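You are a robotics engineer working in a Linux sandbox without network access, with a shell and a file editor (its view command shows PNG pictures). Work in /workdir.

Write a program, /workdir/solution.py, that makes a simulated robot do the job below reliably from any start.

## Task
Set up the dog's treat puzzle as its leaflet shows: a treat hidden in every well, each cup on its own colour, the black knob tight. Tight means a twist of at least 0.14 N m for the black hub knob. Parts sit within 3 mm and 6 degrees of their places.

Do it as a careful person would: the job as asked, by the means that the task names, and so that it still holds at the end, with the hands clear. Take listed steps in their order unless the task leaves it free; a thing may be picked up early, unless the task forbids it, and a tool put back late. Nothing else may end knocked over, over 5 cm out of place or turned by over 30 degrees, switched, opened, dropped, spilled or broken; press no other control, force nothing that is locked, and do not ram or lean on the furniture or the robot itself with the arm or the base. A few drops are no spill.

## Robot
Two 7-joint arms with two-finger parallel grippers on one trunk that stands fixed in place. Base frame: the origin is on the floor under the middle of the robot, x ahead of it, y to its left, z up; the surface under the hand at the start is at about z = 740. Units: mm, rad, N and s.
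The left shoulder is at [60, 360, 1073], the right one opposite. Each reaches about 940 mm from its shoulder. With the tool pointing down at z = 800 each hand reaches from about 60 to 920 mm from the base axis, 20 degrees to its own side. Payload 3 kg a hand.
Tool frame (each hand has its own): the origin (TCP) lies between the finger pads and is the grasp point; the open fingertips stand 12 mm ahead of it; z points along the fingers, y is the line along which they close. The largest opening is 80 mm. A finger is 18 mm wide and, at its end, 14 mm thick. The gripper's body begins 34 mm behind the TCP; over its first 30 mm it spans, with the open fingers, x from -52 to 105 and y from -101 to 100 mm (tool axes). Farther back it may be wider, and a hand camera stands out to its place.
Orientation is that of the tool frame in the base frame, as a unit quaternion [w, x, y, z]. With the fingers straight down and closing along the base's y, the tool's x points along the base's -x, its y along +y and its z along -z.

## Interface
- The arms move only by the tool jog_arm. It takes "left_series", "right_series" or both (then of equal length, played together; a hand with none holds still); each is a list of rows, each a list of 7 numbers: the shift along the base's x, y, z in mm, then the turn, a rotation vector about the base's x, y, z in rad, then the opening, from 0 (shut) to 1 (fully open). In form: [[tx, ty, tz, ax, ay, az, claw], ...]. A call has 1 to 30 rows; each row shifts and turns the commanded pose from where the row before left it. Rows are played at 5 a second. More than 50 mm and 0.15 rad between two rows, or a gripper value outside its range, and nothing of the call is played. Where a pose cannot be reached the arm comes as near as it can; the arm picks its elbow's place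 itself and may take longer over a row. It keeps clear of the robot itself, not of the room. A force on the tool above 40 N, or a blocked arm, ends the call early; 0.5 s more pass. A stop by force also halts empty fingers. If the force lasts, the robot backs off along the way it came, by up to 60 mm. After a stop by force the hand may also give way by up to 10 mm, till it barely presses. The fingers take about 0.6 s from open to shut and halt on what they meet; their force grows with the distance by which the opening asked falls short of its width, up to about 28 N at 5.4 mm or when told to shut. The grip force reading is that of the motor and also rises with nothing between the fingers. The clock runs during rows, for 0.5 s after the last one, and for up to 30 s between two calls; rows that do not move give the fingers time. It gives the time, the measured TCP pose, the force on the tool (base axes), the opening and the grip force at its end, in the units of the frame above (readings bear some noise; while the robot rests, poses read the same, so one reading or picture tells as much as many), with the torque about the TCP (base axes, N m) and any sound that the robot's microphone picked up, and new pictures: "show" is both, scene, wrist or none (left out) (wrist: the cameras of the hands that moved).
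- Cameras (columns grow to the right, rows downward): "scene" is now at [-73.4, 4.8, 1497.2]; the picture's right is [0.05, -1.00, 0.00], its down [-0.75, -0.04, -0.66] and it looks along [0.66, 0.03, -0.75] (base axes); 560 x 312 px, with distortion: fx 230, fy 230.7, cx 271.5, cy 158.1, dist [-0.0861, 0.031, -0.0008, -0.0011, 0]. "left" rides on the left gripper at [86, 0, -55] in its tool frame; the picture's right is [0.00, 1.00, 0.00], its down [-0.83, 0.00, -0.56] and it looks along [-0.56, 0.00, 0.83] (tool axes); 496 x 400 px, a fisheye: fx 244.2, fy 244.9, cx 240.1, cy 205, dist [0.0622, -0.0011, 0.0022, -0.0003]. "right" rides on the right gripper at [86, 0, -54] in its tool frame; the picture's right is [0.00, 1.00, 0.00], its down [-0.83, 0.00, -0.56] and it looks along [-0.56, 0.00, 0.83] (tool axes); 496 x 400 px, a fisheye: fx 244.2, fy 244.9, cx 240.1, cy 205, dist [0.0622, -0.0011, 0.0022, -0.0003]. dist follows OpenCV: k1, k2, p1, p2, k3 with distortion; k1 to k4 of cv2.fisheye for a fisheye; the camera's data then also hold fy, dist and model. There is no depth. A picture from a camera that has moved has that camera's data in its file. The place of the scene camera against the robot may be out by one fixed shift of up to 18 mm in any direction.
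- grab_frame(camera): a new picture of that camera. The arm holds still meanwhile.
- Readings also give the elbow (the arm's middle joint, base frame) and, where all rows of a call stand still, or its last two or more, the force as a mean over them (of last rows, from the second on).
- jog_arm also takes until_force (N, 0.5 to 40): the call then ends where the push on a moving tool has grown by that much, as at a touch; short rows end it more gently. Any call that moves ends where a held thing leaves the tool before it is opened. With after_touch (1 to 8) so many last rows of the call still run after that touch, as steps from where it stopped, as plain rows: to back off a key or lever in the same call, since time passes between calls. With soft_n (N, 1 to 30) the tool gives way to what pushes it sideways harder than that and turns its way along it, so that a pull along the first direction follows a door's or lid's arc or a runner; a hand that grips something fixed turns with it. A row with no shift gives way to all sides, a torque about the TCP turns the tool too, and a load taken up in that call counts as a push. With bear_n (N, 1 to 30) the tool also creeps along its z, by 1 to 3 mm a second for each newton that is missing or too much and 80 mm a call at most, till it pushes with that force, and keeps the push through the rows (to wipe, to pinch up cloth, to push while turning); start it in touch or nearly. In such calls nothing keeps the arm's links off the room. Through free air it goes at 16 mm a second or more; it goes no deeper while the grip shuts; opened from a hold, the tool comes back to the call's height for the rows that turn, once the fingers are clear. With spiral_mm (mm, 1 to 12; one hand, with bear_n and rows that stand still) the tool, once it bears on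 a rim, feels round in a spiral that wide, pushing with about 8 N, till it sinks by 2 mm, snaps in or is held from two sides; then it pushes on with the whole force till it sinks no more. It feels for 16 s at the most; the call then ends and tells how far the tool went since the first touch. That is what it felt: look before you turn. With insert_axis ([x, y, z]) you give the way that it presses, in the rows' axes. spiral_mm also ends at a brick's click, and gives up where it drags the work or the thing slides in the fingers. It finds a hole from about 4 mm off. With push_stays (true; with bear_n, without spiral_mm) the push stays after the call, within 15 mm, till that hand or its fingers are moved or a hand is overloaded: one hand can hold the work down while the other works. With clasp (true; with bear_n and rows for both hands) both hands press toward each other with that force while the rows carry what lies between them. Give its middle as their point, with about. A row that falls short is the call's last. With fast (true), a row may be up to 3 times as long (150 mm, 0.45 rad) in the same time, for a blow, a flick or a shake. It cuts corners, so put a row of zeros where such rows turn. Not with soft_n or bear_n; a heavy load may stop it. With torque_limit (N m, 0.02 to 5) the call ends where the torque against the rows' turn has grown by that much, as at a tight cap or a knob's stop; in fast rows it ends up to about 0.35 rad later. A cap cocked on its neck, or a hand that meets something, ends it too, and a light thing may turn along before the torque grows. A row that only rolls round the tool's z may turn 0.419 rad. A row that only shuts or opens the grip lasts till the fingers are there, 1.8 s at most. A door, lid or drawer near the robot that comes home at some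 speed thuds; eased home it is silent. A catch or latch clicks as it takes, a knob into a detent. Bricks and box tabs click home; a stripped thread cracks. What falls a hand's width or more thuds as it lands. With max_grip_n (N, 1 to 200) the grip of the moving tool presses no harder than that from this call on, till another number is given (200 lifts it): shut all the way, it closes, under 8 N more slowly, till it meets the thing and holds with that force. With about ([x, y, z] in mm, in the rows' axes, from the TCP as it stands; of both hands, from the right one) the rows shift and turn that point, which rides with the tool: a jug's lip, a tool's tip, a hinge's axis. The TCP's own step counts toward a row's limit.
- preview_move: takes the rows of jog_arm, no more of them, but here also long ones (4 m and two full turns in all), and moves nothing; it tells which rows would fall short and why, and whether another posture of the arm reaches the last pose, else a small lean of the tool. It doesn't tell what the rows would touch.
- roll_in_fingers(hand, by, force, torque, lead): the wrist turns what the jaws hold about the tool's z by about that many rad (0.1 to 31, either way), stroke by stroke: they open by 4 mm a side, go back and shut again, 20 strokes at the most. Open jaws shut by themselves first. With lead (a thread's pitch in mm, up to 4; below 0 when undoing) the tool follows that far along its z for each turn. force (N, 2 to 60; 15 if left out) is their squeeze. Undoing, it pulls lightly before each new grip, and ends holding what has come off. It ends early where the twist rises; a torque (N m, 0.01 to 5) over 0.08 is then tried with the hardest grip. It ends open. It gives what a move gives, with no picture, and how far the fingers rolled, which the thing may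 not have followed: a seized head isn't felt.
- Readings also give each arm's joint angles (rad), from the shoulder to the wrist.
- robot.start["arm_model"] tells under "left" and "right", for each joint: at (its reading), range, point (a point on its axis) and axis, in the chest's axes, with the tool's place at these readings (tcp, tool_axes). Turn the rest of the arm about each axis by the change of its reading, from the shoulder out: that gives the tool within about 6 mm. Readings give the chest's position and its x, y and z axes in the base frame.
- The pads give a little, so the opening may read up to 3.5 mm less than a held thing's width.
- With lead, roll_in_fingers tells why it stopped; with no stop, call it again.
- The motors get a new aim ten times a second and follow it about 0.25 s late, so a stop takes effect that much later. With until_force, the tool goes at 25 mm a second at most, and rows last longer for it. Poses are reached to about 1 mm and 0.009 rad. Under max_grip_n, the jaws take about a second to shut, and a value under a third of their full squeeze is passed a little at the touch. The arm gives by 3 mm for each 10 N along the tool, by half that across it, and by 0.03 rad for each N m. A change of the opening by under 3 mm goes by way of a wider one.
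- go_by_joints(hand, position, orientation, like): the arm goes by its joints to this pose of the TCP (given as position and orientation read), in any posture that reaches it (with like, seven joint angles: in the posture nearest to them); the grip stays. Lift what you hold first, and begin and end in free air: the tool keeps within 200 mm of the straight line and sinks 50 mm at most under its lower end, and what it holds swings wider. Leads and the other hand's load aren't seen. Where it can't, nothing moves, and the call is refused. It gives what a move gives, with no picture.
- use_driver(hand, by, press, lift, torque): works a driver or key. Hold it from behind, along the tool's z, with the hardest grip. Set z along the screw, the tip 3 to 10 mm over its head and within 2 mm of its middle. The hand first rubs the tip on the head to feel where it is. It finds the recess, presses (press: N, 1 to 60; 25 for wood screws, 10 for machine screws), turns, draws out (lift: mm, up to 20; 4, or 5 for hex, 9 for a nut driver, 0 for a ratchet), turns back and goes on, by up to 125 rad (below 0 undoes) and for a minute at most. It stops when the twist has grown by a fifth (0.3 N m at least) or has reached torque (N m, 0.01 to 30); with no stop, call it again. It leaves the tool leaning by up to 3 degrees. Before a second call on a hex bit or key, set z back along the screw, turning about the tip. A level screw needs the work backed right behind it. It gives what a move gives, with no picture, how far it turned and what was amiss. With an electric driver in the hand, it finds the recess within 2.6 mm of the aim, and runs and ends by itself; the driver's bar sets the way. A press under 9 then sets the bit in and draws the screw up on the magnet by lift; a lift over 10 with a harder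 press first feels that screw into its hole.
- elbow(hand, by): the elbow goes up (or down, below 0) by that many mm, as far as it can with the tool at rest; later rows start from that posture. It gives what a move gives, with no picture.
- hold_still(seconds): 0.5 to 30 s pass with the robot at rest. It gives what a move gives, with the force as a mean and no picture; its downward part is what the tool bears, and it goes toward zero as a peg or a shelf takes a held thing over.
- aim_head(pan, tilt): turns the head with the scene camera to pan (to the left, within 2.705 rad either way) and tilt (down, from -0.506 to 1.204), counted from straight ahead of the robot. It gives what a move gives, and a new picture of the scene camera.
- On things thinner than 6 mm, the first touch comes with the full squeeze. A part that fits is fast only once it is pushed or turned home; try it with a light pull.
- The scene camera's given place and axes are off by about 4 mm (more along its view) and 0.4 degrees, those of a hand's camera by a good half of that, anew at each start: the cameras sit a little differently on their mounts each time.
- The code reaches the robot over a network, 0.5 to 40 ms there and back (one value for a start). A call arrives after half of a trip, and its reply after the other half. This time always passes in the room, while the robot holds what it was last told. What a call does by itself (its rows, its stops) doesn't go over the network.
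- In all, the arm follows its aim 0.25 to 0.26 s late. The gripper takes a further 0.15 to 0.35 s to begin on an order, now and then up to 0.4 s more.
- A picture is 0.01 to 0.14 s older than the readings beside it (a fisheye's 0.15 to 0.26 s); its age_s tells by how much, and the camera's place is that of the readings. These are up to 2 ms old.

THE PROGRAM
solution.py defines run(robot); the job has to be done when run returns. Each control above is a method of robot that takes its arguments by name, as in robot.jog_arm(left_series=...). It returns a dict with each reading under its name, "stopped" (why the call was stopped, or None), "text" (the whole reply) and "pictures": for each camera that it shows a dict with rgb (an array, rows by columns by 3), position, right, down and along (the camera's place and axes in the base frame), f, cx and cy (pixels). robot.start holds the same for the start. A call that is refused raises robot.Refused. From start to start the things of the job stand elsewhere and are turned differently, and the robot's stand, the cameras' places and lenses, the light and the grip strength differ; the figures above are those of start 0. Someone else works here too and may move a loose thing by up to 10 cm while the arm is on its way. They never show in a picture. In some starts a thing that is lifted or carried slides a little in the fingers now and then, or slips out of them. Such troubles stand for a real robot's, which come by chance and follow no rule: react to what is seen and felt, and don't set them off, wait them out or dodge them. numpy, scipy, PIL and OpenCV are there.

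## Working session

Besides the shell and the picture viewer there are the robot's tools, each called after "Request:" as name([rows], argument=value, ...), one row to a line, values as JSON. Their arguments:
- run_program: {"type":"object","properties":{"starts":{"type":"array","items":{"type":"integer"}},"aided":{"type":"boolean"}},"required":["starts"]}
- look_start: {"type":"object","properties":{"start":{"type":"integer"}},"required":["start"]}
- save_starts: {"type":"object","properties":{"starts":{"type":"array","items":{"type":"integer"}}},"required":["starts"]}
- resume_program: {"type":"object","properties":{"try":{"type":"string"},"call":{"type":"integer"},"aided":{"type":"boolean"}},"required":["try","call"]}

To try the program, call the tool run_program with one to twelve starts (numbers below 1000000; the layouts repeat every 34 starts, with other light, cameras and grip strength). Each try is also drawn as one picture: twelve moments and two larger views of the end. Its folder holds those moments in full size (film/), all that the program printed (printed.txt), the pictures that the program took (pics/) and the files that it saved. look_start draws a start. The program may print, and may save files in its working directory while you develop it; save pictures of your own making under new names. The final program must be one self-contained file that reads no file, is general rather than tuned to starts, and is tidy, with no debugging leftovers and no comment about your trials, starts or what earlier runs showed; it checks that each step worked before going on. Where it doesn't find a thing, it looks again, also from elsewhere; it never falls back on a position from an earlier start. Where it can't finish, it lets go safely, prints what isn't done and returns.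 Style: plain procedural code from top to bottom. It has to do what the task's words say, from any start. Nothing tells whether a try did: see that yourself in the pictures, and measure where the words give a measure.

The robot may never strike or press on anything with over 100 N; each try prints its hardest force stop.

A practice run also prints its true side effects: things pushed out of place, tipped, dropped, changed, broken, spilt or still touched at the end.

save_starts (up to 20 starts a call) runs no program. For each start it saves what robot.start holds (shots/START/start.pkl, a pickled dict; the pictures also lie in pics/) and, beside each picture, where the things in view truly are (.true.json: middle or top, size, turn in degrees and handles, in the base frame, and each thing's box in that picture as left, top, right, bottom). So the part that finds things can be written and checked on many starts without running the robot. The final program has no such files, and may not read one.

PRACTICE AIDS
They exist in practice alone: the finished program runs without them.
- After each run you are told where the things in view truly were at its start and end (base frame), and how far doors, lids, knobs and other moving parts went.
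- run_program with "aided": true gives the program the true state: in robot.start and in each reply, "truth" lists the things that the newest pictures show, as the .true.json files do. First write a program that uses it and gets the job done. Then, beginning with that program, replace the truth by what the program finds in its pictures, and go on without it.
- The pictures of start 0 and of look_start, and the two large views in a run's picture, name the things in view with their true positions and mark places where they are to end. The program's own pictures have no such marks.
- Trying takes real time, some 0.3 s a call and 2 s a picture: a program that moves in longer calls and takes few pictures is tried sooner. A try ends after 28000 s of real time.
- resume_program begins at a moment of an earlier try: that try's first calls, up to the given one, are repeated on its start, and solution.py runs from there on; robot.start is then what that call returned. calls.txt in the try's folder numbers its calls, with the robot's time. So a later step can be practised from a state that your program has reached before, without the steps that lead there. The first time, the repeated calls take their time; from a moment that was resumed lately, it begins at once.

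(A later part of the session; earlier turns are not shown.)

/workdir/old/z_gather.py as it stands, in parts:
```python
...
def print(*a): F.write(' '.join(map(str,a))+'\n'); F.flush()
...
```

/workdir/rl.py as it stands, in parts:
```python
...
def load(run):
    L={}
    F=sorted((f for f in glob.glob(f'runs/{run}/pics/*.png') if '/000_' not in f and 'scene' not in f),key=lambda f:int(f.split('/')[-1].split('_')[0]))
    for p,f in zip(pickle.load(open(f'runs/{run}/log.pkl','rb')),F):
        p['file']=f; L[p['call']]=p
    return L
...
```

View /workdir/start0/pics/000_scene.png

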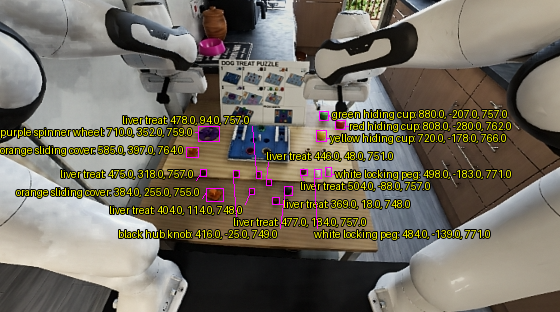

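```bash
cd /workdir; cut -c1-260 runs/012_start0/log.txt | sed -n '1,40p;95,260p'
```

```text
  22.5 #19 fit_mount -> [655.7 101.6 774.8] yaw -0.09 mount [ 1.3 -1.4  1.6] [-0.1 -0.3  0.1] [79 78 80 79 80 80]
  63.6 #53 fit_mount -> [655.  101.9 775.2] yaw 0.22 mount [1.2 0.5 1.4] [-0.2  0.2 -0.1] [81 80 76 79 80 82]
  90.2 #70  > jog_arm {'until_force': 2} [-35.6  42.8  13.2] F [-0.2, -0.2, 0.2] T [-0.02, 0.01, 0.0] w 0.0 | STOP TOUCH 
  91.0 #71 touch_deck -> 776.4
  91.0 #71 fit_mount -> [655.6 101.5 776.4] yaw -0.01 mount [ 1.2 -0.4  0.2] [-0.  -0.2  0. ] [79 76 77 78 80 80 81 82]
  91.0 #71 fit_mount -> [654.9 102.  776.4] yaw 0.03 mount [1.5 1.  0.3] [-0.2  0.1  0. ] [81 79 74 78 81 81 80 80]
  91.0 #71 update -> 
        green([ 225.5 -309.3  -18. ] l0 y0.0) s2.06 err[ 0.4 -0.3  1.4] t0 y-149.0
        yellow([  65.5 -280.2   -9. ] l0 y0.0) s2.00 err[ 0.4 -0.2  1.4] t0 y-90.0
        knob([-238.9 -126.8  -26.5] l0 y0.0) s1.97 err[-0.   0.2  0.9] t0 y2.0
        treat([-250.3   12.1  -27. ] l0 y0.0) s1.97 err[0.6 0.1 1.4] t0 y-31.0
        cover([-270.3  152.7  -20. ] l0 y70.5) s1.95 err[ 0.7 -0.3  1.4] t0 y160.0
        cover([-69.6 294.8 -11. ] l0 y-0.3) s1.94 err[ 0.4 -0.2  1.4] t0 y-90.0
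        treat([-176.5   -8.   -18. ] l0 y0.0) s1.93 err[0.4 0.  1.4] t0 y144.0
        treat([-177.6   82.2  -18. ] l0 y0.0) s1.91 err[0.3 0.2 1.4] t0 y-15.0
        red([ 153.4 -381.8  -13.1] l14 y0.7) s1.90 err[0.3 0.2 1.3] t15 y22.0
        wheel([ 54.1 250.2 -16. ] l0 y-0.0) s1.89 err[-1.   0.2  1.4] t0 y-90.0
        treat([-180.   216.1  -18. ] l0 y0.0) s1.88 err[-0.   0.1  1.4] t0 y-25.0
        treat([-150.6 -190.2  -18. ] l0 y0.0) s1.88 err[ 0.3 -0.2  1.4] t0 y-47.0
        treat([-286.2  -83.8  -27. ] l0 y0.0) s1.84 err[-0.2  0.2  1.4] t0 y26.0
        peg([-155.7 -285.6   -4. ] l0 y0.0) s1.69 err[ 1.2 -0.6  1.4] t0 y-158.0
        treat([-205.4  -53.5  -25.5] l0 y0.0) s1.63 err[ 3.5  0.5 -0.1] t90 y-89.0
        peg([-169.8 -241.5   -4. ] l0 y0.0) s1.62 err[ 1.1 -0.5  1.4] t0 y2.0
  91.0 #71 bring treat ([50. 95. -8.] l0 y0.0)
 125.8 #77  inspect -> left treat([-177.9   82.3  -18. ] l0 y0.0) s2.04 err[0.  0.3 1.4] t0 y-15.0
 125.8 #77  make_plan -> left ([-177.9   82.3   -6. ] l0 y-75.0) o40 None
 133.6 #80   still_there -> [ 0.1  0.1 -0.3] err[0.1 0.3 1.1] t0 y-15.0 [99 99 98]
 140.2 #85  pick -> True w19.5 [treat ([-0.3  0.  11.9] l0 y-75.0)]
 143.5 #87  check_hold -> True ([-1.1  0.1 13.7] l0 y-75.0) pitch-0.4 err[-0.1 -0.4  0.6] t0 y2.0 [71] [83] [84] [10]
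 143.5 #87  follow_base -> True [655.2 101.7 776.4] y-0.00 [78] 
 148.4 #90  lower -> -0.8 ([50.3 94.7 12.5] l0 y15.0) xy[-0.8  0.8]
 148.4 #90 bring -> left
 156.0 #98  follow_base -> True [655.1 102.  776.4] y0.07 [78 84] 
 156.0 #98 seen_at -> treat [-0.6  1.1 -1.2] ([49.4 96.1 -9.2] l0 y-0.0) [77 78] true-goal err[ 1.  -0.9  1.4] t0 y2.0
 156.0 #98 bring treat ([ 50. -95.  -8.] l0 y0.0)
 163.0 #104  inspect -> left treat([-151.1 -189.7  -18. ] l0 y0.0) s2.03 err[-0.2  0.3  1.4] t0 y-47.0
 163.0 #104  make_plan -> left ([-151.1 -189.7   -6. ] l0 y-90.0) o40 None
 170.1 #107   still_there -> [ 0.2  0.  -0.1] err[-0.   0.3  1.3] t0 y-47.0 [99 98 98]
 177.5 #113  pick -> True w19.5 [treat ([ 0.3  0.  11.3] l0 y-90.0)]
 180.7 #115  check_hold -> True ([ 0.   0.  11.2] l0 y-90.0) pitch-0.1 err[0.  0.8 2.1] t0 y-32.0 [94] [95] [96] [2]
 388.5 #262  pick -> True w20.2 [treat ([-2.2  0.   7.3] l60 y180.0)]
 388.5 #262  put_aside left ([-240.    -0.1  -27. ] l0 y0.0) [-30 -15.0 0 15.0 30]
 393.9 #264   check_hold -> True ([-2.7 -0.1  6.7] l60 y180.0) pitch59.8 err[ 0.3 -0.6  1.1] t18 y97.0 [97] [98] [99] [97]
 400.7 #267    > jog_arm {'until_force': 2} [-239.5   -2.1  -18.3] F [-0.7, -0.2, -0.3] T [0.0, 0.04, 0.0] w 20.2 | STOP TOUCH 
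 400.7 #267   lower -> -0.3 ([-240.    -0.1  -24.7] l15 y90.0) xy[0.5 0.8]
 401.7 #268   > jog_arm {'until_force': 2} [-239.5   -2.2  -18.3] F [0.1, -0.8, 0.7] T [-0.01, 0.0, -0.02] w 20.2 | STOP TOUCH 
 411.9 #276  inspect -> left treat([-239.5   -0.2  -27. ] l0 y0.0) s2.03 err[-0.6  0.9  1.4] t0 y96.0
 411.9 #276  make_plan -> left ([-239.5   -0.2  -15. ] l0 y-75.0) o40 None
 417.0 #279   still_there -> [ 0.1 -0.   0. ] err[-0.5  0.8  1.4] t0 y96.0 [98 98 86]
 424.3 #285  pick -> True w19.5 [treat ([ 0.1  0.  12.6] l0 y-75.0)]
 427.6 #287  check_hold -> True ([-0.2  0.  12.5] l0 y-75.0) pitch-0.1 err[0.2 0.3 1.3] t0 y96.0 [95] [97] [97] [7]
 427.6 #287  follow_base -> True [655.5 102.2 776.4] y0.02 [85] 
 433.0 #290  lower -> -1.4 ([-69.   34.1   8.5] l0 y0.0) xy[0.4 0.3]
 433.0 #290 bring -> left
 439.2 #298  follow_base -> True [655.3 102.1 776.4] y-0.03 [77 69] 
 439.2 #298 seen_at -> treat [ 0.6  0.4 -0.6] ([-69.   34.4  -8.6] l0 y-0.0) [61 75] true-goal err[-0.3  0.1  1.4] t0 y96.0
 439.2 #298 bring cover ([-50.  95.  15.] l0 y0.0)
 445.7 #304  inspect -> left cover([-70.  295.2 -11. ] l0 y-0.1) s1.70 err[-0.1  0.2  1.4] t0 y-90.0
 445.7 #304  make_plan -> left ([-70.  295.2  -0. ] l0 y-0.1) o36 None
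 451.7 #307   still_there -> [-0.1  0.  -0.6] err[-0.2  0.2  0.8] t0 y-90.0 [80 59 91]
 458.6 #312  pick -> True w17.4 [cover ([ 0.7  0.  11.1] l0 y0.0)]
 461.7 #314  check_hold -> True ([ 0.3  0.6 11. ] l0 y-0.0) pitch-0.0 err[-0.1  0.5  1.3] t0 y-90.0 [63] [66] [64] [22]
 461.7 #314  follow_base -> True [655.7 102.2 776.4] y-0.20 [71] 
 466.8 #316   > jog_arm {'until_force': 4} [-48.   94.2  26.8] F [0.5, -1.0, 0.2] T [0.0, 0.01, -0.03] w 17.4 | STOP TOUCH 
 466.8 #316  lower -> 0.9 ([-48.9  95.4  15. ] l0 y-0.2) xy[ 0.5 -0.6]
 466.8 #316 bring -> left
 482.7 #325 > jog_arm {'until_force': 2} [29.8 95.3 27.5] F [0.8, -1.0, 0.0] T [0.07, 0.03, 0.01] w 0.0 | STOP TOUCH 
 487.6 #332  follow_base -> True [655.2 102.  776.4] y0.02 [77 73] 
 487.6 #332 seen_at -> cover [0.2 0.4 0.8] ([50.2 95.4 15.8] l1 y-0.3) [41 97] true-goal err[-0.8 -0.   0.4] t0 y-90.0
 487.6 #332 bring cover ([-50. -95.  15.] l0 y0.0)
 494.6 #338  inspect -> left cover([-270.6  153.7  -20. ] l0 y70.2) s2.01 err[0.3 0.7 1.4] t0 y160.0
 494.6 #338  make_plan -> left ([-270.6  153.7   -9. ] l0 y-109.8) o36 None
 501.9 #341   still_there -> [-0.1 -0.3  0. ] err[0.2 0.4 1.4] t0 y160.0 [88 82 47]
 508.7 #346  pick -> True w17.6 [cover ([-0.  0. 11.] l0 y180.0)]
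 514.0 #348  check_hold -> True ([-0.1  0.  11.1] l0 y179.9) pitch0.2 err[-0.3  0.3  1.1] t1 y-90.0 [60] [60] [61] [18]
 514.0 #348  follow_base -> True [654.9 102.1 776.4] y0.49 [68] 
 519.6 #351   > jog_arm {'until_force': 4} [-49.5 -95.1  27.2] F [-0.3, -0.3, 0.4] T [0.03, -0.02, 0.0] w 17.6 | STOP TOUCH 
 519.6 #351  lower -> 1.1 ([-49.2 -95.3  15. ] l0 y-179.5) xy[-0.2  0.3]
 519.6 #351 bring -> left
 534.3 #358 > jog_arm {'until_force': 2} [ 29.8 -93.8  28. ] F [-1.2, -0.3, 0.2] T [-0.02, 0.01, 0.03] w 0.2 | STOP TOUCH 
 539.3 #365  follow_base -> True [655.2 101.7 776.4] y-0.02 [73 72] 
 539.3 #365 seen_at -> cover [ 0.5  0.9 -0.8] ([ 50.5 -94.1  14.2] l1 y-0.8) [40 98] true-goal err[-0.8 -0.4  0.4] t0 y-90.0
 539.3 #365 bring peg ([12. 95.  8.] l0 y0.0)
 547.7 #371  inspect -> left peg([-170.5 -240.8   -4. ] l0 y0.0) s1.51 err[0.4 0.2 1.4] t0 y2.0
 547.7 #371  make_plan -> left ([-170.5 -240.8   12.5] l0 y-90.0) o41 None
 554.0 #374   still_there -> [-0.3 -0.1  0.6] err[0.1 0.2 2. ] t0 y2.0 [59 74 64]
 564.0 #382  pick -> True w21.8 [peg ([-0.6 -0.  16.4] l0 y-90.0)]
 568.9 #383   > jog_arm {} [14.2 94.3 84. ] F [-0.4, -0.5, -1.2] T [0.01, -0.02, 0.02] w 0.3 | STOP stopped in row 19 (left hand): the held thing left the tool; the commanded pose is now the measured one
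 568.9 #383  look_for_lost left peg
 572.7 #389   update -> 
        green([ 225.5 -309.3  -18. ] l0 y0.0) s2.06 err[ 0.4 -0.3  1.4] t0 y-149.0
        yellow([  65.5 -280.2   -9. ] l0 y0.0) s2.00 err[ 0.4 -0.2  1.4] t0 y-90.0
        red([ 153.4 -381.8  -13.1] l14 y0.7) s1.90 err[0.3 0.2 1.3] t14 y22.0
        knob([-239.9 -125.7  -26.5] l0 y0.0) s1.81 err[-1.   1.3  0.9] t0 y2.0
        peg([-156.4 -284.8   -4. ] l0 y0.0) s1.23 err[0.5 0.2 1.4] t0 y-158.0
        wheel([ 54.4 249.3 -16. ] l0 y179.5) s1.91 err[-0.7 -0.7  1.4] t0 y-90.0
        peg([  8.4 102.   20.1] l64 y93.9) s1.90 err[-0.7  1.1  1.5] t62 y76.0
 572.7 #389  look_for_lost -> None
 582.0 #395  inspect -> left peg([  8.6 101.7  19.8] l63 y94.6) s1.85 err[-0.5  0.7  1.2] t62 y76.0
 582.0 #395  make_plan -> left ([  6.3 116.3  32.2] l63 y79.6) o41 None
 588.5 #398   still_there -> [-0.   0.9 -0. ] err[-0.6  1.6  1.2] t62 y76.0 [72 61 56]
 594.8 #402  pick -> True w22.0 [peg ([-4.7  0.  18.8] l0 y-15.0)]
 599.8 #404  check_hold -> True ([-5.3  0.7 19. ] l5 y-15.0) pitch4.8 err[-0.8  0.2  1.6] t2 y6.0 [38] [55] [55] [13]
 599.8 #404  follow_base -> True [655.2 102.  776.4] y0.04 [68] 
 608.7 #409   > jog_arm {'until_force': 4} [ 8.4 94.7 27.5] F [0.1, 0.8, -0.8] T [0.0, -0.04, -0.02] w 22.0 | STOP TOUCH 
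 608.7 #409  lower -> 0.1 ([12.2 95.   8. ] l0 y15.0) xy[-0.2  0.2]
 608.7 #409 bring -> left
 615.5 #417  follow_base -> True [655.3 102.  776.4] y0.01 [70 74] 
 615.5 #417 seen_at -> peg [-0.   0.6  3.9] ([12.  95.6 11.9] l0 y-0.0) [40 36] true-goal err[0.3 0.  2.4] t0 y6.0
 615.5 #417 bring peg ([ 12. -95.   8.] l0 y0.0)
 623.5 #423  inspect -> left peg([-156.6 -284.5   -4. ] l0 y0.0) s1.73 err[0.3 0.5 1.4] t0 y-158.0
 623.5 #423  make_plan -> left ([-156.6 -284.5   12.5] l0 y-90.0) o41 None
 631.5 #426   still_there -> [-0.1 -0.2  0.6] err[0.1 0.3 2. ] t0 y-158.0 [64 90 66]
 639.0 #431  pick -> True w21.9 [peg ([ 0.6  0.  16.8] l0 y-90.0)]
 642.6 #433  check_hold -> True ([ 0.1  0.2 16.4] l0 y-90.0) pitch0.2 err[ 0.5 -0.2  2.7] t0 y-98.0 [44] [46] [37] [35]
 642.6 #433  follow_base -> True [655.6 101.9 776.4] y-0.10 [73] 
 653.4 #440  lower -> 0.7 ([ 12.5 -95.1   8. ] l0 y59.9) xy[-0.9  0.9]
 653.4 #440 bring -> left
 660.0 #448  follow_base -> True [655.2 102.  776.4] y-0.12 [70 76] 
 660.0 #448 seen_at -> peg None None [19 30] true-goal err[-0.  -0.   2.4] t0 y-98.0
 660.0 #448 bring wheel ([ 0.  0. 11.] l0 y0.0)
 667.4 #454  inspect -> left wheel([ 55.  250.1 -16. ] l0 y0.1) s1.85 err[-0.1  0.1  1.4] t0 y-90.0
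 667.4 #454  make_plan -> left ([ 55.  250.1  -6. ] l0 y-59.9) o45 None
 675.3 #457   still_there -> [ 0.2 -0.  -0.1] err[0.  0.1 1.3] t0 y-90.0 [72 80 70]
 682.5 #462  pick -> True w25.3 [wheel ([0.4 0.  9.7] l0 y-60.0)]
 686.0 #464  check_hold -> True ([ 0.5  0.3 10. ] l0 y-60.2) pitch-0.3 err[-0.2 -0.   1.1] t0 y-90.0 [82] [82] [82] [83]
 686.0 #464  follow_base -> True [654.9 102.2 776.4] y-0.04 [72] 
 690.8 #466   > jog_arm {'until_force': 4} [ 1.2 -0.5 39.6] F [0.7, 0.8, -0.6] T [-0.01, 0.02, -0.02] w 25.2 | STOP TOUCH 
 690.8 #466  lower -> 18.6 ([-0.   0.2 11. ] l0 y-0.0) xy[ 1.2 -0.1]
 698.3 #467  > jog_arm {'bear_n': 5, 'spiral_mm': 4, 'insert_axis': [0, 0, -1]} [-0.6 -0.9 20.4] F [-0.5, -0.6, 0.8] T [-0.03, 0.03, 0.0] w 24.5 | STOP the left tool went since the first touch: [-1.4, -0.4, -0.3] / stopped in row 3 (left hand): it sank and bea
 698.3 #467 bring -> left
 704.7 #475  follow_base -> True [655.2 101.9 776.4] y0.13 [69 53] 
 704.7 #475 seen_at -> wheel [-0.8 -0.5  0.7] ([-0.8 -0.5 11.7] l1 y5.9) [87 74] true-goal err[1.2 1.  1.4] t0 y-84.0
 704.7 #475 bring knob ([ 0.  0. 38.] l0 y0.0)
 710.9 #481  inspect -> left knob([-239.4 -126.3  -26.5] l0 y0.0) s1.97 err[-0.5  0.7  0.9] t0 y2.0
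 710.9 #481  make_plan -> left ([-239.4 -126.3  -19.5] l0 y-90.0) o48 None
 713.9 #484   still_there -> [-0.  -0.  -0.1] err[-0.5  0.6  0.8] t0 y2.0 [88 89 80]
 723.0 #491  pick -> True w29.4 [knob ([-0.3  0.   7.6] l0 y-90.0)]
 726.5 #493  check_hold -> True ([-0.4  0.1  7.6] l0 y-90.0) pitch-0.3 err[0.4 0.2 1.3] t0 y17.0 [68] [78] [77] [9]
 726.5 #493  follow_base -> True [654.9 101.8 776.4] y0.07 [74] 
 732.8 #498   > jog_arm {'until_force': 4} [-0.7  0.4 45.4] F [0.2, 0.1, 0.7] T [0.0, -0.01, -0.05] w 29.4 | STOP TOUCH 
 732.8 #498  lower -> -0.2 ([ 0.  -0.2 38. ] l0 y15.1) xy[-0.5  0.1]
 732.8 #498 bring -> left
 800.7 #499 > roll_in_fingers {'hand': 'left', 'by': 31, 'force': 20, 'torque': 0.2, 'lead': 1.2} [-1.3 -0.3 43.1] F [-0.1, 0.7, 0.3] T [-0.01, 0.0, 0.01] w 45.8 | None fingers rolled: 18.675 / strokes: 7
 865.4 #500 > roll_in_fingers {'hand': 'left', 'by': 31, 'force': 20, 'torque': 0.2, 'lead': 1.2} [-1.5  0.1 41.1] F [-0.2, 0.3, 0.4] T [-0.01, 0.05, -0.06] w 45.8 | None fingers rolled: 15.708 / strokes: 6
 900.3 #501 > roll_in_fingers {'hand': 'left', 'by': 31, 'force': 20, 'torque': 0.2, 'lead': 1.2} [-1.2 -0.4 41. ] F [-0.4, -0.1, -0.3] T [0.03, 0.04, 0.01] w 43.2 | STOP fingers rolled: 3.229 / strokes: 4 / stopped: the twist at the wrist rose to the torque a
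 905.5 #508  follow_base -> True [653.7 101.6 776.4] y-0.12 [73 66] 
 905.5 #508 seen_at -> knob [0.2 0.2 1.7] ([ 0.2  0.2 31.2] l0 y-0.0) [65 82] true-goal err[-0.3  0.6 -0.1] t0 y18.0
 910.2 #514  follow_base -> True [653.3 101.7 776.4] y-0.07 [77 77] 
 910.2 #514 seen_at -> wheel [-0.3 -0.5  1.6] ([-0.3 -0.5 12.6] l1 y6.4) [94 93] true-goal err[0.3 0.7 1.4] t0 y-84.0
 910.2 #514 bring green ([75.  0. 18.] l0 y0.0)
 927.9 #521  inspect -> right green([ 225.5 -309.4  -18. ] l0 y0.0) s2.09 err[ 0.4 -0.4  1.4] t0 y-149.0
 927.9 #521  make_plan -> right ([ 224.2 -310.2   -7.2] l15 y30.0) o62 None
 934.2 #524   still_there -> [-0.1  0.  -0.5] err[ 0.4 -0.4  0.9] t0 y-149.0 [89 95 84]
 945.5 #533  pick -> True w41.0 [green ([ 1.1  0.  10.3] l15 y30.0)]
 950.3 #535  check_hold -> True ([ 1.4 -0.  11. ] l15 y30.0) pitch-15.2 err[0.1 0.2 1.1] t1 y-150.0 [77] [79] [78] [21]
 950.3 #535  follow_base -> True [654.1 101.  776.4] y-0.08 [82] 
 958.7 #541  lower -> 0.0 ([74.2 -1.2 18. ] l0 y-0.1) xy[-0.1 -0.6]
 958.7 #541 bring -> right
 966.0 #549  follow_base -> True [654.5 101.3 776.4] y-0.05 [80 73] 
 966.0 #549 seen_at -> green [-0.5 -0.5  0.5] ([74.5 -0.5 18.5] l1 y-0.0) [88 86] true-goal err[0.5 0.2 1.4] t0 y-150.0
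 966.0 #549 bring yellow ([-69.6 -34.   18. ] l0 y0.0)
 973.0 #555  inspect -> right yellow([  65.4 -280.2   -9. ] l0 y0.0) s1.86 err[ 0.3 -0.2  1.4] t0 y-90.0
 973.0 #555  make_plan -> right ([  65.4 -280.2    2. ] l0 y60.0) o62 None
 977.8 #558   still_there -> [ 0.1 -0.1 -0.2] err[ 0.5 -0.2  1.2] t0 y-90.0 [73 80 85]
 987.2 #565  pick -> True w40.6 [yellow ([-0.3  0.  11.2] l0 y60.0)]
 990.8 #567  check_hold -> True ([-0.6 -0.5 14.7] l2 y60.0) pitch-1.6 err[0.3 0.7 0.8] t0 y-91.0 [39] [87] [85] [86]
 990.8 #567  follow_base -> True [654.1 101.  776.4] y-0.03 [88] 
 996.4 #570  lower -> -0.3 ([-70.4 -35.   18. ] l0 y-0.0) xy[0.3 0.3]
 996.4 #570 bring -> right
1002.6 #578  follow_base -> True [654.1 101.2 776.4] y0.01 [70 76] 
1002.6 #578 seen_at -> yellow [ 0.  -0.   0.1] ([-69.6 -34.   18.1] l0 y-0.0) [99 98] true-goal err[0.5 0.2 1.4] t0 y-91.0
1002.6 #578 bring red ([-69.6  34.   18. ] l0 y0.0)
1010.1 #584  inspect -> right red([ 154.5 -381.9  -13.2] l14 y-0.9) s1.82 err[1.4 0.1 1.2] t14 y22.0
1010.1 #584  make_plan -> right ([ 156.4 -382.1   -2.4] l7 y13.9) o62 None
1014.4 #587   still_there -> [-0.2 -0.  -0.5] err[1.2 0.1 0.7] t14 y22.0 [82 72 77]
1022.1 #592  pick -> True w41.0 [red ([ 0.9 -0.  11. ] l7 y15.0)]
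1026.9 #594  check_hold -> True ([ 1.4 -0.4 11.4] l8 y15.0) pitch-7.7 err[0.1 0.8 0.5] t1 y127.0 [71] [68] [66] [67]
1026.9 #594  follow_base -> True [654.6 102.2 776.4] y0.53 [87] 
1033.3 #598  lower -> -0.8 ([-70.3  33.5  18. ] l0 y105.5) xy[ 0.3 -0.1]
1033.3 #598 bring -> right
1040.1 #606  follow_base -> True [654.4 100.9 776.4] y-0.10 [55 79] 
1040.1 #606 seen_at -> red [ 0.6 -0.3 -0. ] ([-69.   33.7  18. ] l1 y0.0) [65 50] true-goal err[-0.1  0.   1.4] t0 y128.0
1046.1 #607 real 1542.533546924591 cpu 165.409274273
```

```bash
cd /workdir; cat runs/012_start0/printed.txt | head -80; ls runs/012_start0/film; python3 - <<'E'
import json
for c in ['scene','right','left']:
    d=json.load(open(f'shots/0/pics/000_{c}.true.json'))
    print(d.keys())
    for t in d['things']:
        if 'base' in t['name'] or 'wheel' in t['name'] or 'leaf' in t['name']: print(t)
E
```

```text
00_0s.png
01_41s.png
02_68s.png
03_143s.png
04_181s.png
05_249s.png
06_311s.png
07_428s.png
08_532s.png
09_728s.png
10_912s.png
11_1046s.png
dict_keys(['time_s', 'things'])
{'name': 'purple spinner wheel', 'centre': [710.0, 352.0, 759.0], 'size': [98.0, 95.0, 20.0], 'yaw': -90.0, 'tilt': 0, 'foot_top_z': [749.0, 769.0], 'box': [198, 126, 219, 141]}
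dict_keys(['time_s', 'things'])
{'name': 'purple spinner wheel', 'centre': [710.0, 352.0, 759.0], 'size': [98.0, 95.0, 20.0], 'yaw': -90.0, 'tilt': 0, 'foot_top_z': [749.0, 769.0], 'box': [450, 188, 484, 227]}
dict_keys(['time_s', 'things'])
{'name': 'purple spinner wheel', 'centre': [710.0, 352.0, 759.0], 'size': [98.0, 95.0, 20.0], 'yaw': -90.0, 'tilt': 0, 'foot_top_z': [749.0, 769.0], 'box': [212, 179, 267, 227]}
```

```bash
cd /workdir; ls -t view | head -60; cat runs/012_start0/calls.txt | sed -n '495,503p' | cut -c1-300; sed -n 1,3p runs/012_start0/calls.txt | cut -c1-300
```

```text
a.png
wheel2.png
wheel1.png
wheel0.png
cover5.png
cover4.png
cover3.png
cover2.png
cover1.png
cover0.png
cup1.png
cup0.png
treat4.png
treat3.png
treat2.png
treat1.png
treat0.png
knob4.png
knob3.png
knob2.png
knob1.png
knob0.png
peg4.png
peg3.png
peg2.png
peg1.png
peg0.png
b.png
f11.png
f10.png
f9.png
f8.png
f7.png
f6.png
f5.png
f4.png
f3.png
f2.png
f1.png
f0.png
leaf.png
all1.png
all0.png
s0_left.png
s0_right.png
s0_scene.png
495 728.7 s jog_arm
496 729.7 s jog_arm
497 730.6 s jog_arm
498 732.8 s jog_arm
499 800.7 s roll_in_fingers
500 865.4 s roll_in_fingers
501 900.3 s roll_in_fingers
502 901.6 s jog_arm
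503 901.9 s preview_move
1 0.1 s preview_move
2 3.3 s jog_arm
3 6.4 s jog_arm
```

View /workdir/runs/012_start0/film.png

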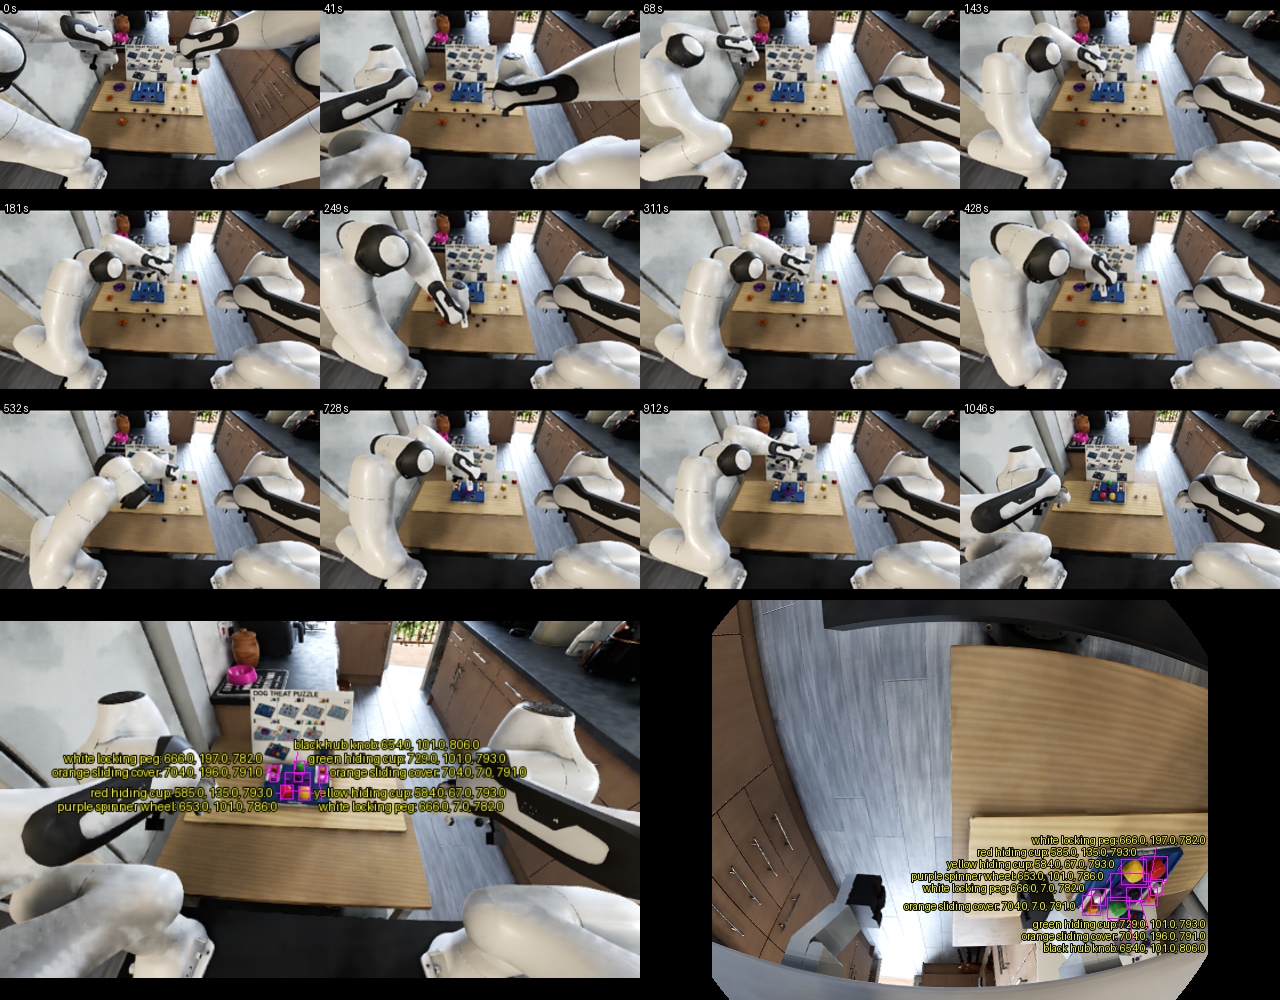

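View /workdir/view/leaf.png

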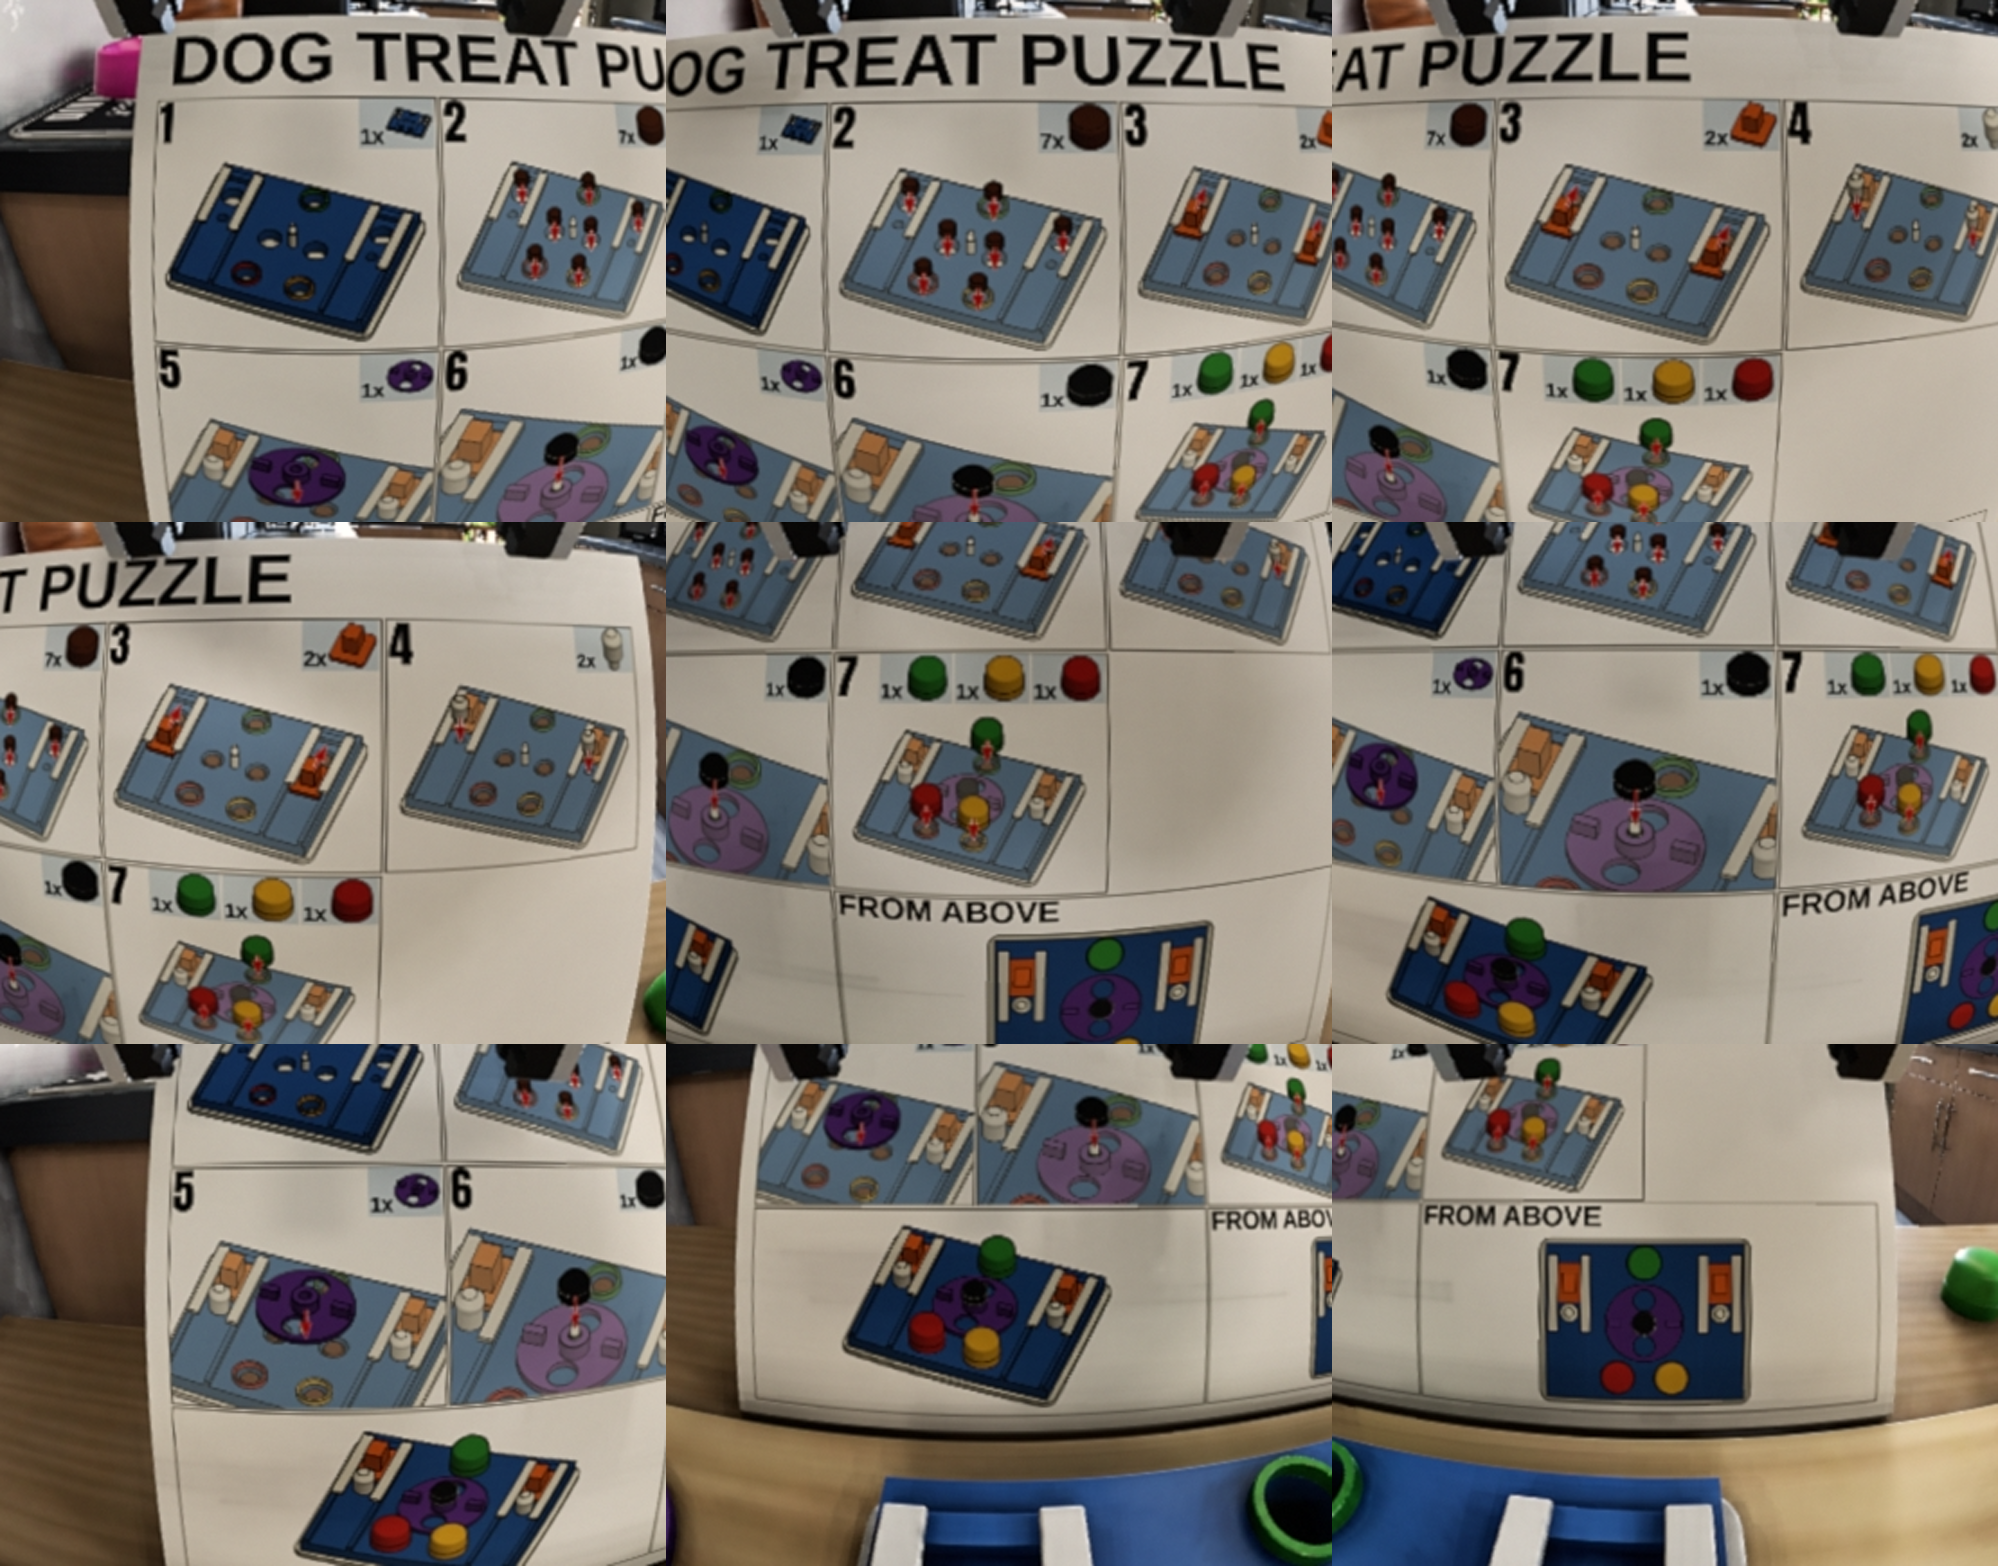

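```bash
cd /workdir; cp solution.py old/solution_012.py; cat > solution.py <<'E'
import numpy as np
def run(robot):
    def go(rows, **k):
        r = robot.jog_arm(left_series=rows, **k); return r
    def yaw(r):
        w,x,y,z=r['left_orientation']; return 2*np.degrees(np.arctan2(x,y))
    def truth(r):
        T=r.get('truth') or []; T=T['things'] if isinstance(T,dict) else T
        return [(t['name'].split()[-1],t['centre'],t['yaw']) for t in T if 'knob' in t['name'] or 'wheel' in t['name'] or 'cover' in t['name']]
    print(robot.start['text'][-500:])
    r=go([[0,0,0,0,0,0,0]]*3, show='wrist'); print('shut', r['left_grip_width'], r['left_wrist_torque'], yaw(r), truth(r))
    for i in range(14):
        r=go([[0,0,0,0,0,-0.01,0]]+[[0,0,0,0,0,0,0]]*3); print('on', round(yaw(r),2), r['left_wrist_torque'][2], r['stopped'], r.get('sound'))
        if abs(r['left_wrist_torque'][2])>0.2: break
    r=go([[0,0,0,0,0,0,0]], show='wrist'); print(truth(r))
    for i in range(30):
        r=go([[0,0,0,0,0,0.015,0]]+[[0,0,0,0,0,0,0]]*3); print('off', round(yaw(r),2), r['left_wrist_torque'][2], r['stopped'])
    r=go([[0,0,0,0,0,0,0]], show='wrist'); print(truth(r))
E
```

```text
(no output)
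```

Request:
resume_program(try="012_start0", call=501, aided=true)

```text
start 0: the program ran to its end; ended at 807 s after 47 calls; force stops 1, the hardest at 40 N; side effects: none; picture: runs/013_start0/film.png
truly, at the start (base frame, mm): liver treat middle [369.0, 18.0, 748.0], turned 26.0 degrees; liver treat middle [504.0, -88.0, 757.0], turned -47.0 degrees; liver treat middle [446.0, 48.0, 751.0], turned -89.0 degrees; liver treat middle [404.0, 114.0, 748.0], turned -31.0 degrees; liver treat middle [477.0, 184.0, 757.0], turned -15.0 degrees; liver treat middle [475.0, 318.0, 757.0], turned -25.0 degrees; liver treat middle [478.0, 94.0, 757.0], turned 144.0 degrees; red hiding cup middle [808.0, -280.0, 762.0], turned 22.0 degrees; yellow hiding cup middle [720.0, -178.0, 766.0], turned -90.0 degrees; green hiding cup middle [880.0, -207.0, 757.0], turned -149.0 degrees; orange sliding cover middle [384.0, 255.0, 755.0], turned 160.0 degrees; white locking peg middle [498.0, -183.0, 771.0], turned -158.0 degrees; orange sliding cover middle [585.0, 397.0, 764.0], turned -90.0 degrees; white locking peg middle [484.0, -139.0, 771.0], turned 2.0 degrees; purple spinner wheel middle [710.0, 352.0, 759.0], turned -90.0 degrees; black hub knob middle [416.0, -25.0, 749.0], turned 2.0 degrees
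truly, at the end (base frame, mm): liver treat middle [656.0, 73.0, 767.0], turned -31.0 degrees; liver treat middle [655.0, 131.0, 767.0], turned 159.0 degrees; red hiding cup middle [808.0, -280.0, 762.0], turned 22.0 degrees; yellow hiding cup middle [720.0, -178.0, 766.0], turned -90.0 degrees; green hiding cup middle [880.0, -207.0, 757.0], turned -149.0 degrees; orange sliding cover middle [384.0, 255.0, 755.0], turned 160.0 degrees; white locking peg middle [498.0, -183.0, 771.0], turned -158.0 degrees; orange sliding cover middle [587.0, 402.0, 764.0], turned -90.0 degrees; white locking peg middle [484.0, -139.0, 771.0], turned 2.0 degrees; purple spinner wheel middle [710.0, 352.0, 759.0], turned -90.0 degrees; black hub knob middle [416.0, -25.0, 749.0], turned 2.0 degrees; treat puzzle base middle [655.0, 101.0, 779.0], turned -90.0 degrees; birch puzzle board middle [625.0, 102.0, 750.0], turned -90.0 degrees; dog treat puzzle leaflet middle [894.0, 102.0, 873.0], turned -90.0 degrees
: [0.1, -0.1, 0.1]
right_mean force: [0.01, -0.01, 0.04]
right_wrist_torque: [-0.04, 0.01, -0.01]
right_grip_width: 59.9
right_finger_force: 0.1
right_joint angles: [0.155, -1.061, -0.026, 3.021, -0.026, 1.182, 0.159]
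right_elbow: [-172.1, -401.5, 1299.7]
chest position: [-0.1, -0.0, 1072.9]
chest axes: [[1.0, 0.0, 0.0], [0.0, 1.0, 0.0], [0.0, 0.0, 1.0]]
head pan, tilt: [0.052, 0.853]
stops so far: 2, the hardest at 40 N
fingers rolled: 0.0
strokes: 0
stopped: the jaws are shut, and hold nothing
shut 0.0 [-0.03, 0.01, -0.01] 57.01746427184233 [('cover', [384.0, 255.0, 755.0], 160.0), ('cover', [587.0, 402.0, 764.0], -90.0), ('wheel', [710.0, 352.0, 759.0], -90.0), ('knob', [416.0, -25.0, 749.0], 2.0)]
on 57.85 0.02 None None
on 58.37 -0.01 None None
on 58.89 0.02 None None
on 59.4 0.01 None None
on 59.88 0.0 None None
on 60.4 0.0 None None
on 61.33 -0.01 None None
on 61.75 0.02 None None
on 62.27 0.01 None None
on 62.78 0.01 None None
on 63.36 0.02 None None
on 63.78 0.03 None None
on 64.71 -0.04 None None
on 65.13 -0.01 None None
[('cover', [384.0, 255.0, 755.0], 160.0), ('cover', [587.0, 402.0, 764.0], -90.0), ('wheel', [710.0, 352.0, 759.0], -90.0), ('knob', [416.0, -25.0, 749.0], 2.0)]
off 64.29 -0.03 None
off 63.36 0.0 None
off 62.42 -0.03 None
off 61.85 0.01 None
off 60.91 -0.01 None
off 59.88 0.02 None
off 59.04 0.01 None
off 58.21 0.0 None
off 57.33 0.03 None
off 56.81 0.0 None
off 55.78 -0.02 None
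off 54.84 0.0 None
off 53.91 -0.02 None
off 53.13 0.04 None
off 52.2 0.0 None
off 51.32 0.0 None
off 50.8 0.01 None
off 49.81 0.01 None
off 48.77 -0.03 None
off 47.74 -0.01 None
off 47.37 0.02 None
off 46.34 -0.01 None
off 45.35 0.0 None
off 44.46 -0.01 None
off 43.58 -0.01 None
off 42.74 -0.01 None
off 42.22 -0.03 None
off 41.34 0.06 None
off 40.35 -0.03 None
off 39.36 -0.01 None
[('cover', [384.0, 255.0, 755.0], 160.0), ('cover', [587.0, 402.0, 764.0], -90.0), ('wheel', [710.0, 352.0, 759.0], -90.0), ('knob', [416.0, -25.0, 749.0], 2.0)]
```

```bash
cd /workdir; ls runs/013_start0; paste <(sed -n '1,501p' runs/012_start0/calls.txt) <(sed -n '1,501p' runs/013_start0/calls.txt) | awk 'NR%20==0 || (NR>68 && NR<80)' | cut -c1-120; sed -n 40,62p runs/012_start0/log.txt | cut -c1-200
```

```text
calls.txt
film
film.png
pics
printed.txt
solution.py
20 24.1 s preview_move	20 24.1 s preview_move
40 50.7 s jog_arm	40 50.6 s jog_arm
60 71.9 s preview_move	60 71.7 s preview_move
69 87.3 s jog_arm	69 87.1 s jog_arm
70 90.2 s jog_arm	70 90.1 s jog_arm
71 91.0 s jog_arm	71 91.0 s jog_arm
72 121.0 s preview_move	72 121.0 s preview_move
73 123.6 s jog_arm	73 123.6 s jog_arm
74 123.6 s grab_frame	74 123.6 s grab_frame
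75 123.9 s preview_move	75 123.9 s preview_move
76 125.8 s jog_arm	76 125.8 s jog_arm
77 125.9 s grab_frame	77 125.9 s grab_frame
78 129.2 s preview_move	78 129.2 s preview_move
79 133.6 s jog_arm	79 133.6 s jog_arm
80 133.6 s grab_frame	80 133.6 s grab_frame
100 160.8 s jog_arm	100 160.8 s jog_arm
120 186.8 s jog_arm	120 186.7 s jog_arm
140 211.5 s jog_arm	140 211.1 s jog_arm
160 236.0 s jog_arm	160 235.7 s jog_arm
180 262.8 s jog_arm	180 262.4 s jog_arm
200 289.5 s jog_arm	200 289.0 s jog_arm
220 316.7 s jog_arm	220 316.2 s jog_arm
240 344.0 s jog_arm	240 343.4 s jog_arm
260 386.3 s jog_arm	260 385.7 s jog_arm
280 418.6 s jog_arm	280 417.8 s jog_arm
300 443.5 s jog_arm	300 442.8 s jog_arm
320 472.7 s jog_arm	320 469.1 s jog_arm
340 501.9 s jog_arm	340 499.4 s jog_arm
360 535.3 s preview_move	360 529.4 s preview_move
380 561.8 s jog_arm	380 555.2 s jog_arm
400 592.5 s jog_arm	400 584.6 s jog_arm
420 621.3 s grab_frame	420 613.1 s grab_frame
440 653.4 s jog_arm	440 645.2 s jog_arm
460 679.7 s jog_arm	460 669.5 s jog_arm
480 710.9 s jog_arm	480 719.3 s jog_arm
500 865.4 s roll_in_fingers	500 743.5 s roll_in_fingers
 180.7 #115  check_hold -> True ([ 0.   0.  11.2] l0 y-90.0) pitch-0.1 err[0.  0.8 2.1] t0 y-32.0 [94] [95] [96] [2]
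 180.7 #115  follow_base -> True [655.2 101.9 776.4] y-0.18 [73] 
 188.9 #122  lower -> -1.1 ([ 50.  -95.2  15. ] l0 y14.8) xy[-0.7 -0.1]
 188.9 #122 bring -> left
 196.8 #130  follow_base -> True [654.9 102.  776.4] y0.08 [85 82] 
 196.8 #130 seen_at -> treat [-1.5 -0.8 -0.5] ([ 48.5 -95.8  -8.5] l0 y-0.0) [64 64] true-goal err[1.1 1.  1.4] t0 y-32.0
 196.8 #130 bring treat ([ 0. 29. -8.] l0 y0.0)
 203.5 #136  inspect -> left treat([-177.    -7.7  -18. ] l0 y0.0) s2.03 err[-0.1  0.3  1.4] t0 y144.0
 203.5 #136  make_plan -> left ([-177.    -7.7   -6. ] l0 y-75.0) o40 None
 209.8 #139   still_there -> [ 0.1 -0.  -0.4] err[-0.   0.3  1. ] t0 y144.0 [98 98 98]
 218.1 #146  pick -> True w19.5 [treat ([ 0.3  0.  12. ] l0 y-75.0)]
 221.3 #148  check_hold -> True ([ 0.2  0.  12.1] l0 y-75.0) pitch-0.2 err[0.2 0.8 1.7] t0 y159.0 [93] [95] [95] [4]
 221.3 #148  follow_base -> True [655.  102.  776.4] y-0.00 [77] 
 229.6 #153  lower -> -1.1 ([ 0.1 29.   1.5] l0 y15.0) xy[-0.5 -0. ]
 229.6 #153 bring -> left
 236.0 #161  follow_base -> True [655.1 101.9 776.4] y0.07 [76 78] 
 236.0 #161 seen_at -> treat [-0.7 -0.2 -0.1] ([-0.7 28.8 -8.1] l1 y-0.0) [84 93] true-goal err[ 1.1 -0.1  1.4] t0 y159.0
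 236.0 #161 bring treat ([  0. -29.  -8.] l0 y0.0)
 243.4 #167  inspect -> left treat([-250.8   12.2  -27. ] l0 y0.0) s1.96 err[0.2 0.2 1.4] t0 y-31.0
 243.4 #167  make_plan -> left ([-250.8   12.2  -15. ] l0 y-75.0) o40 None
 247.8 #170   still_there -> [ 0.   0.  -0.3] err[0.2 0.2 1.1] t0 y-31.0 [90 99 88]
 255.7 #176  pick -> True w19.4 [treat ([-0.3  0.  11.9] l0 y-75.0)]
 259.4 #178  check_hold -> True ([-0.6  0.1 11.8] l0 y-75.0) pitch-0.1 err[0.  0.8 1.1] t1 y-31.0 [92] [94] [94] [2]
```

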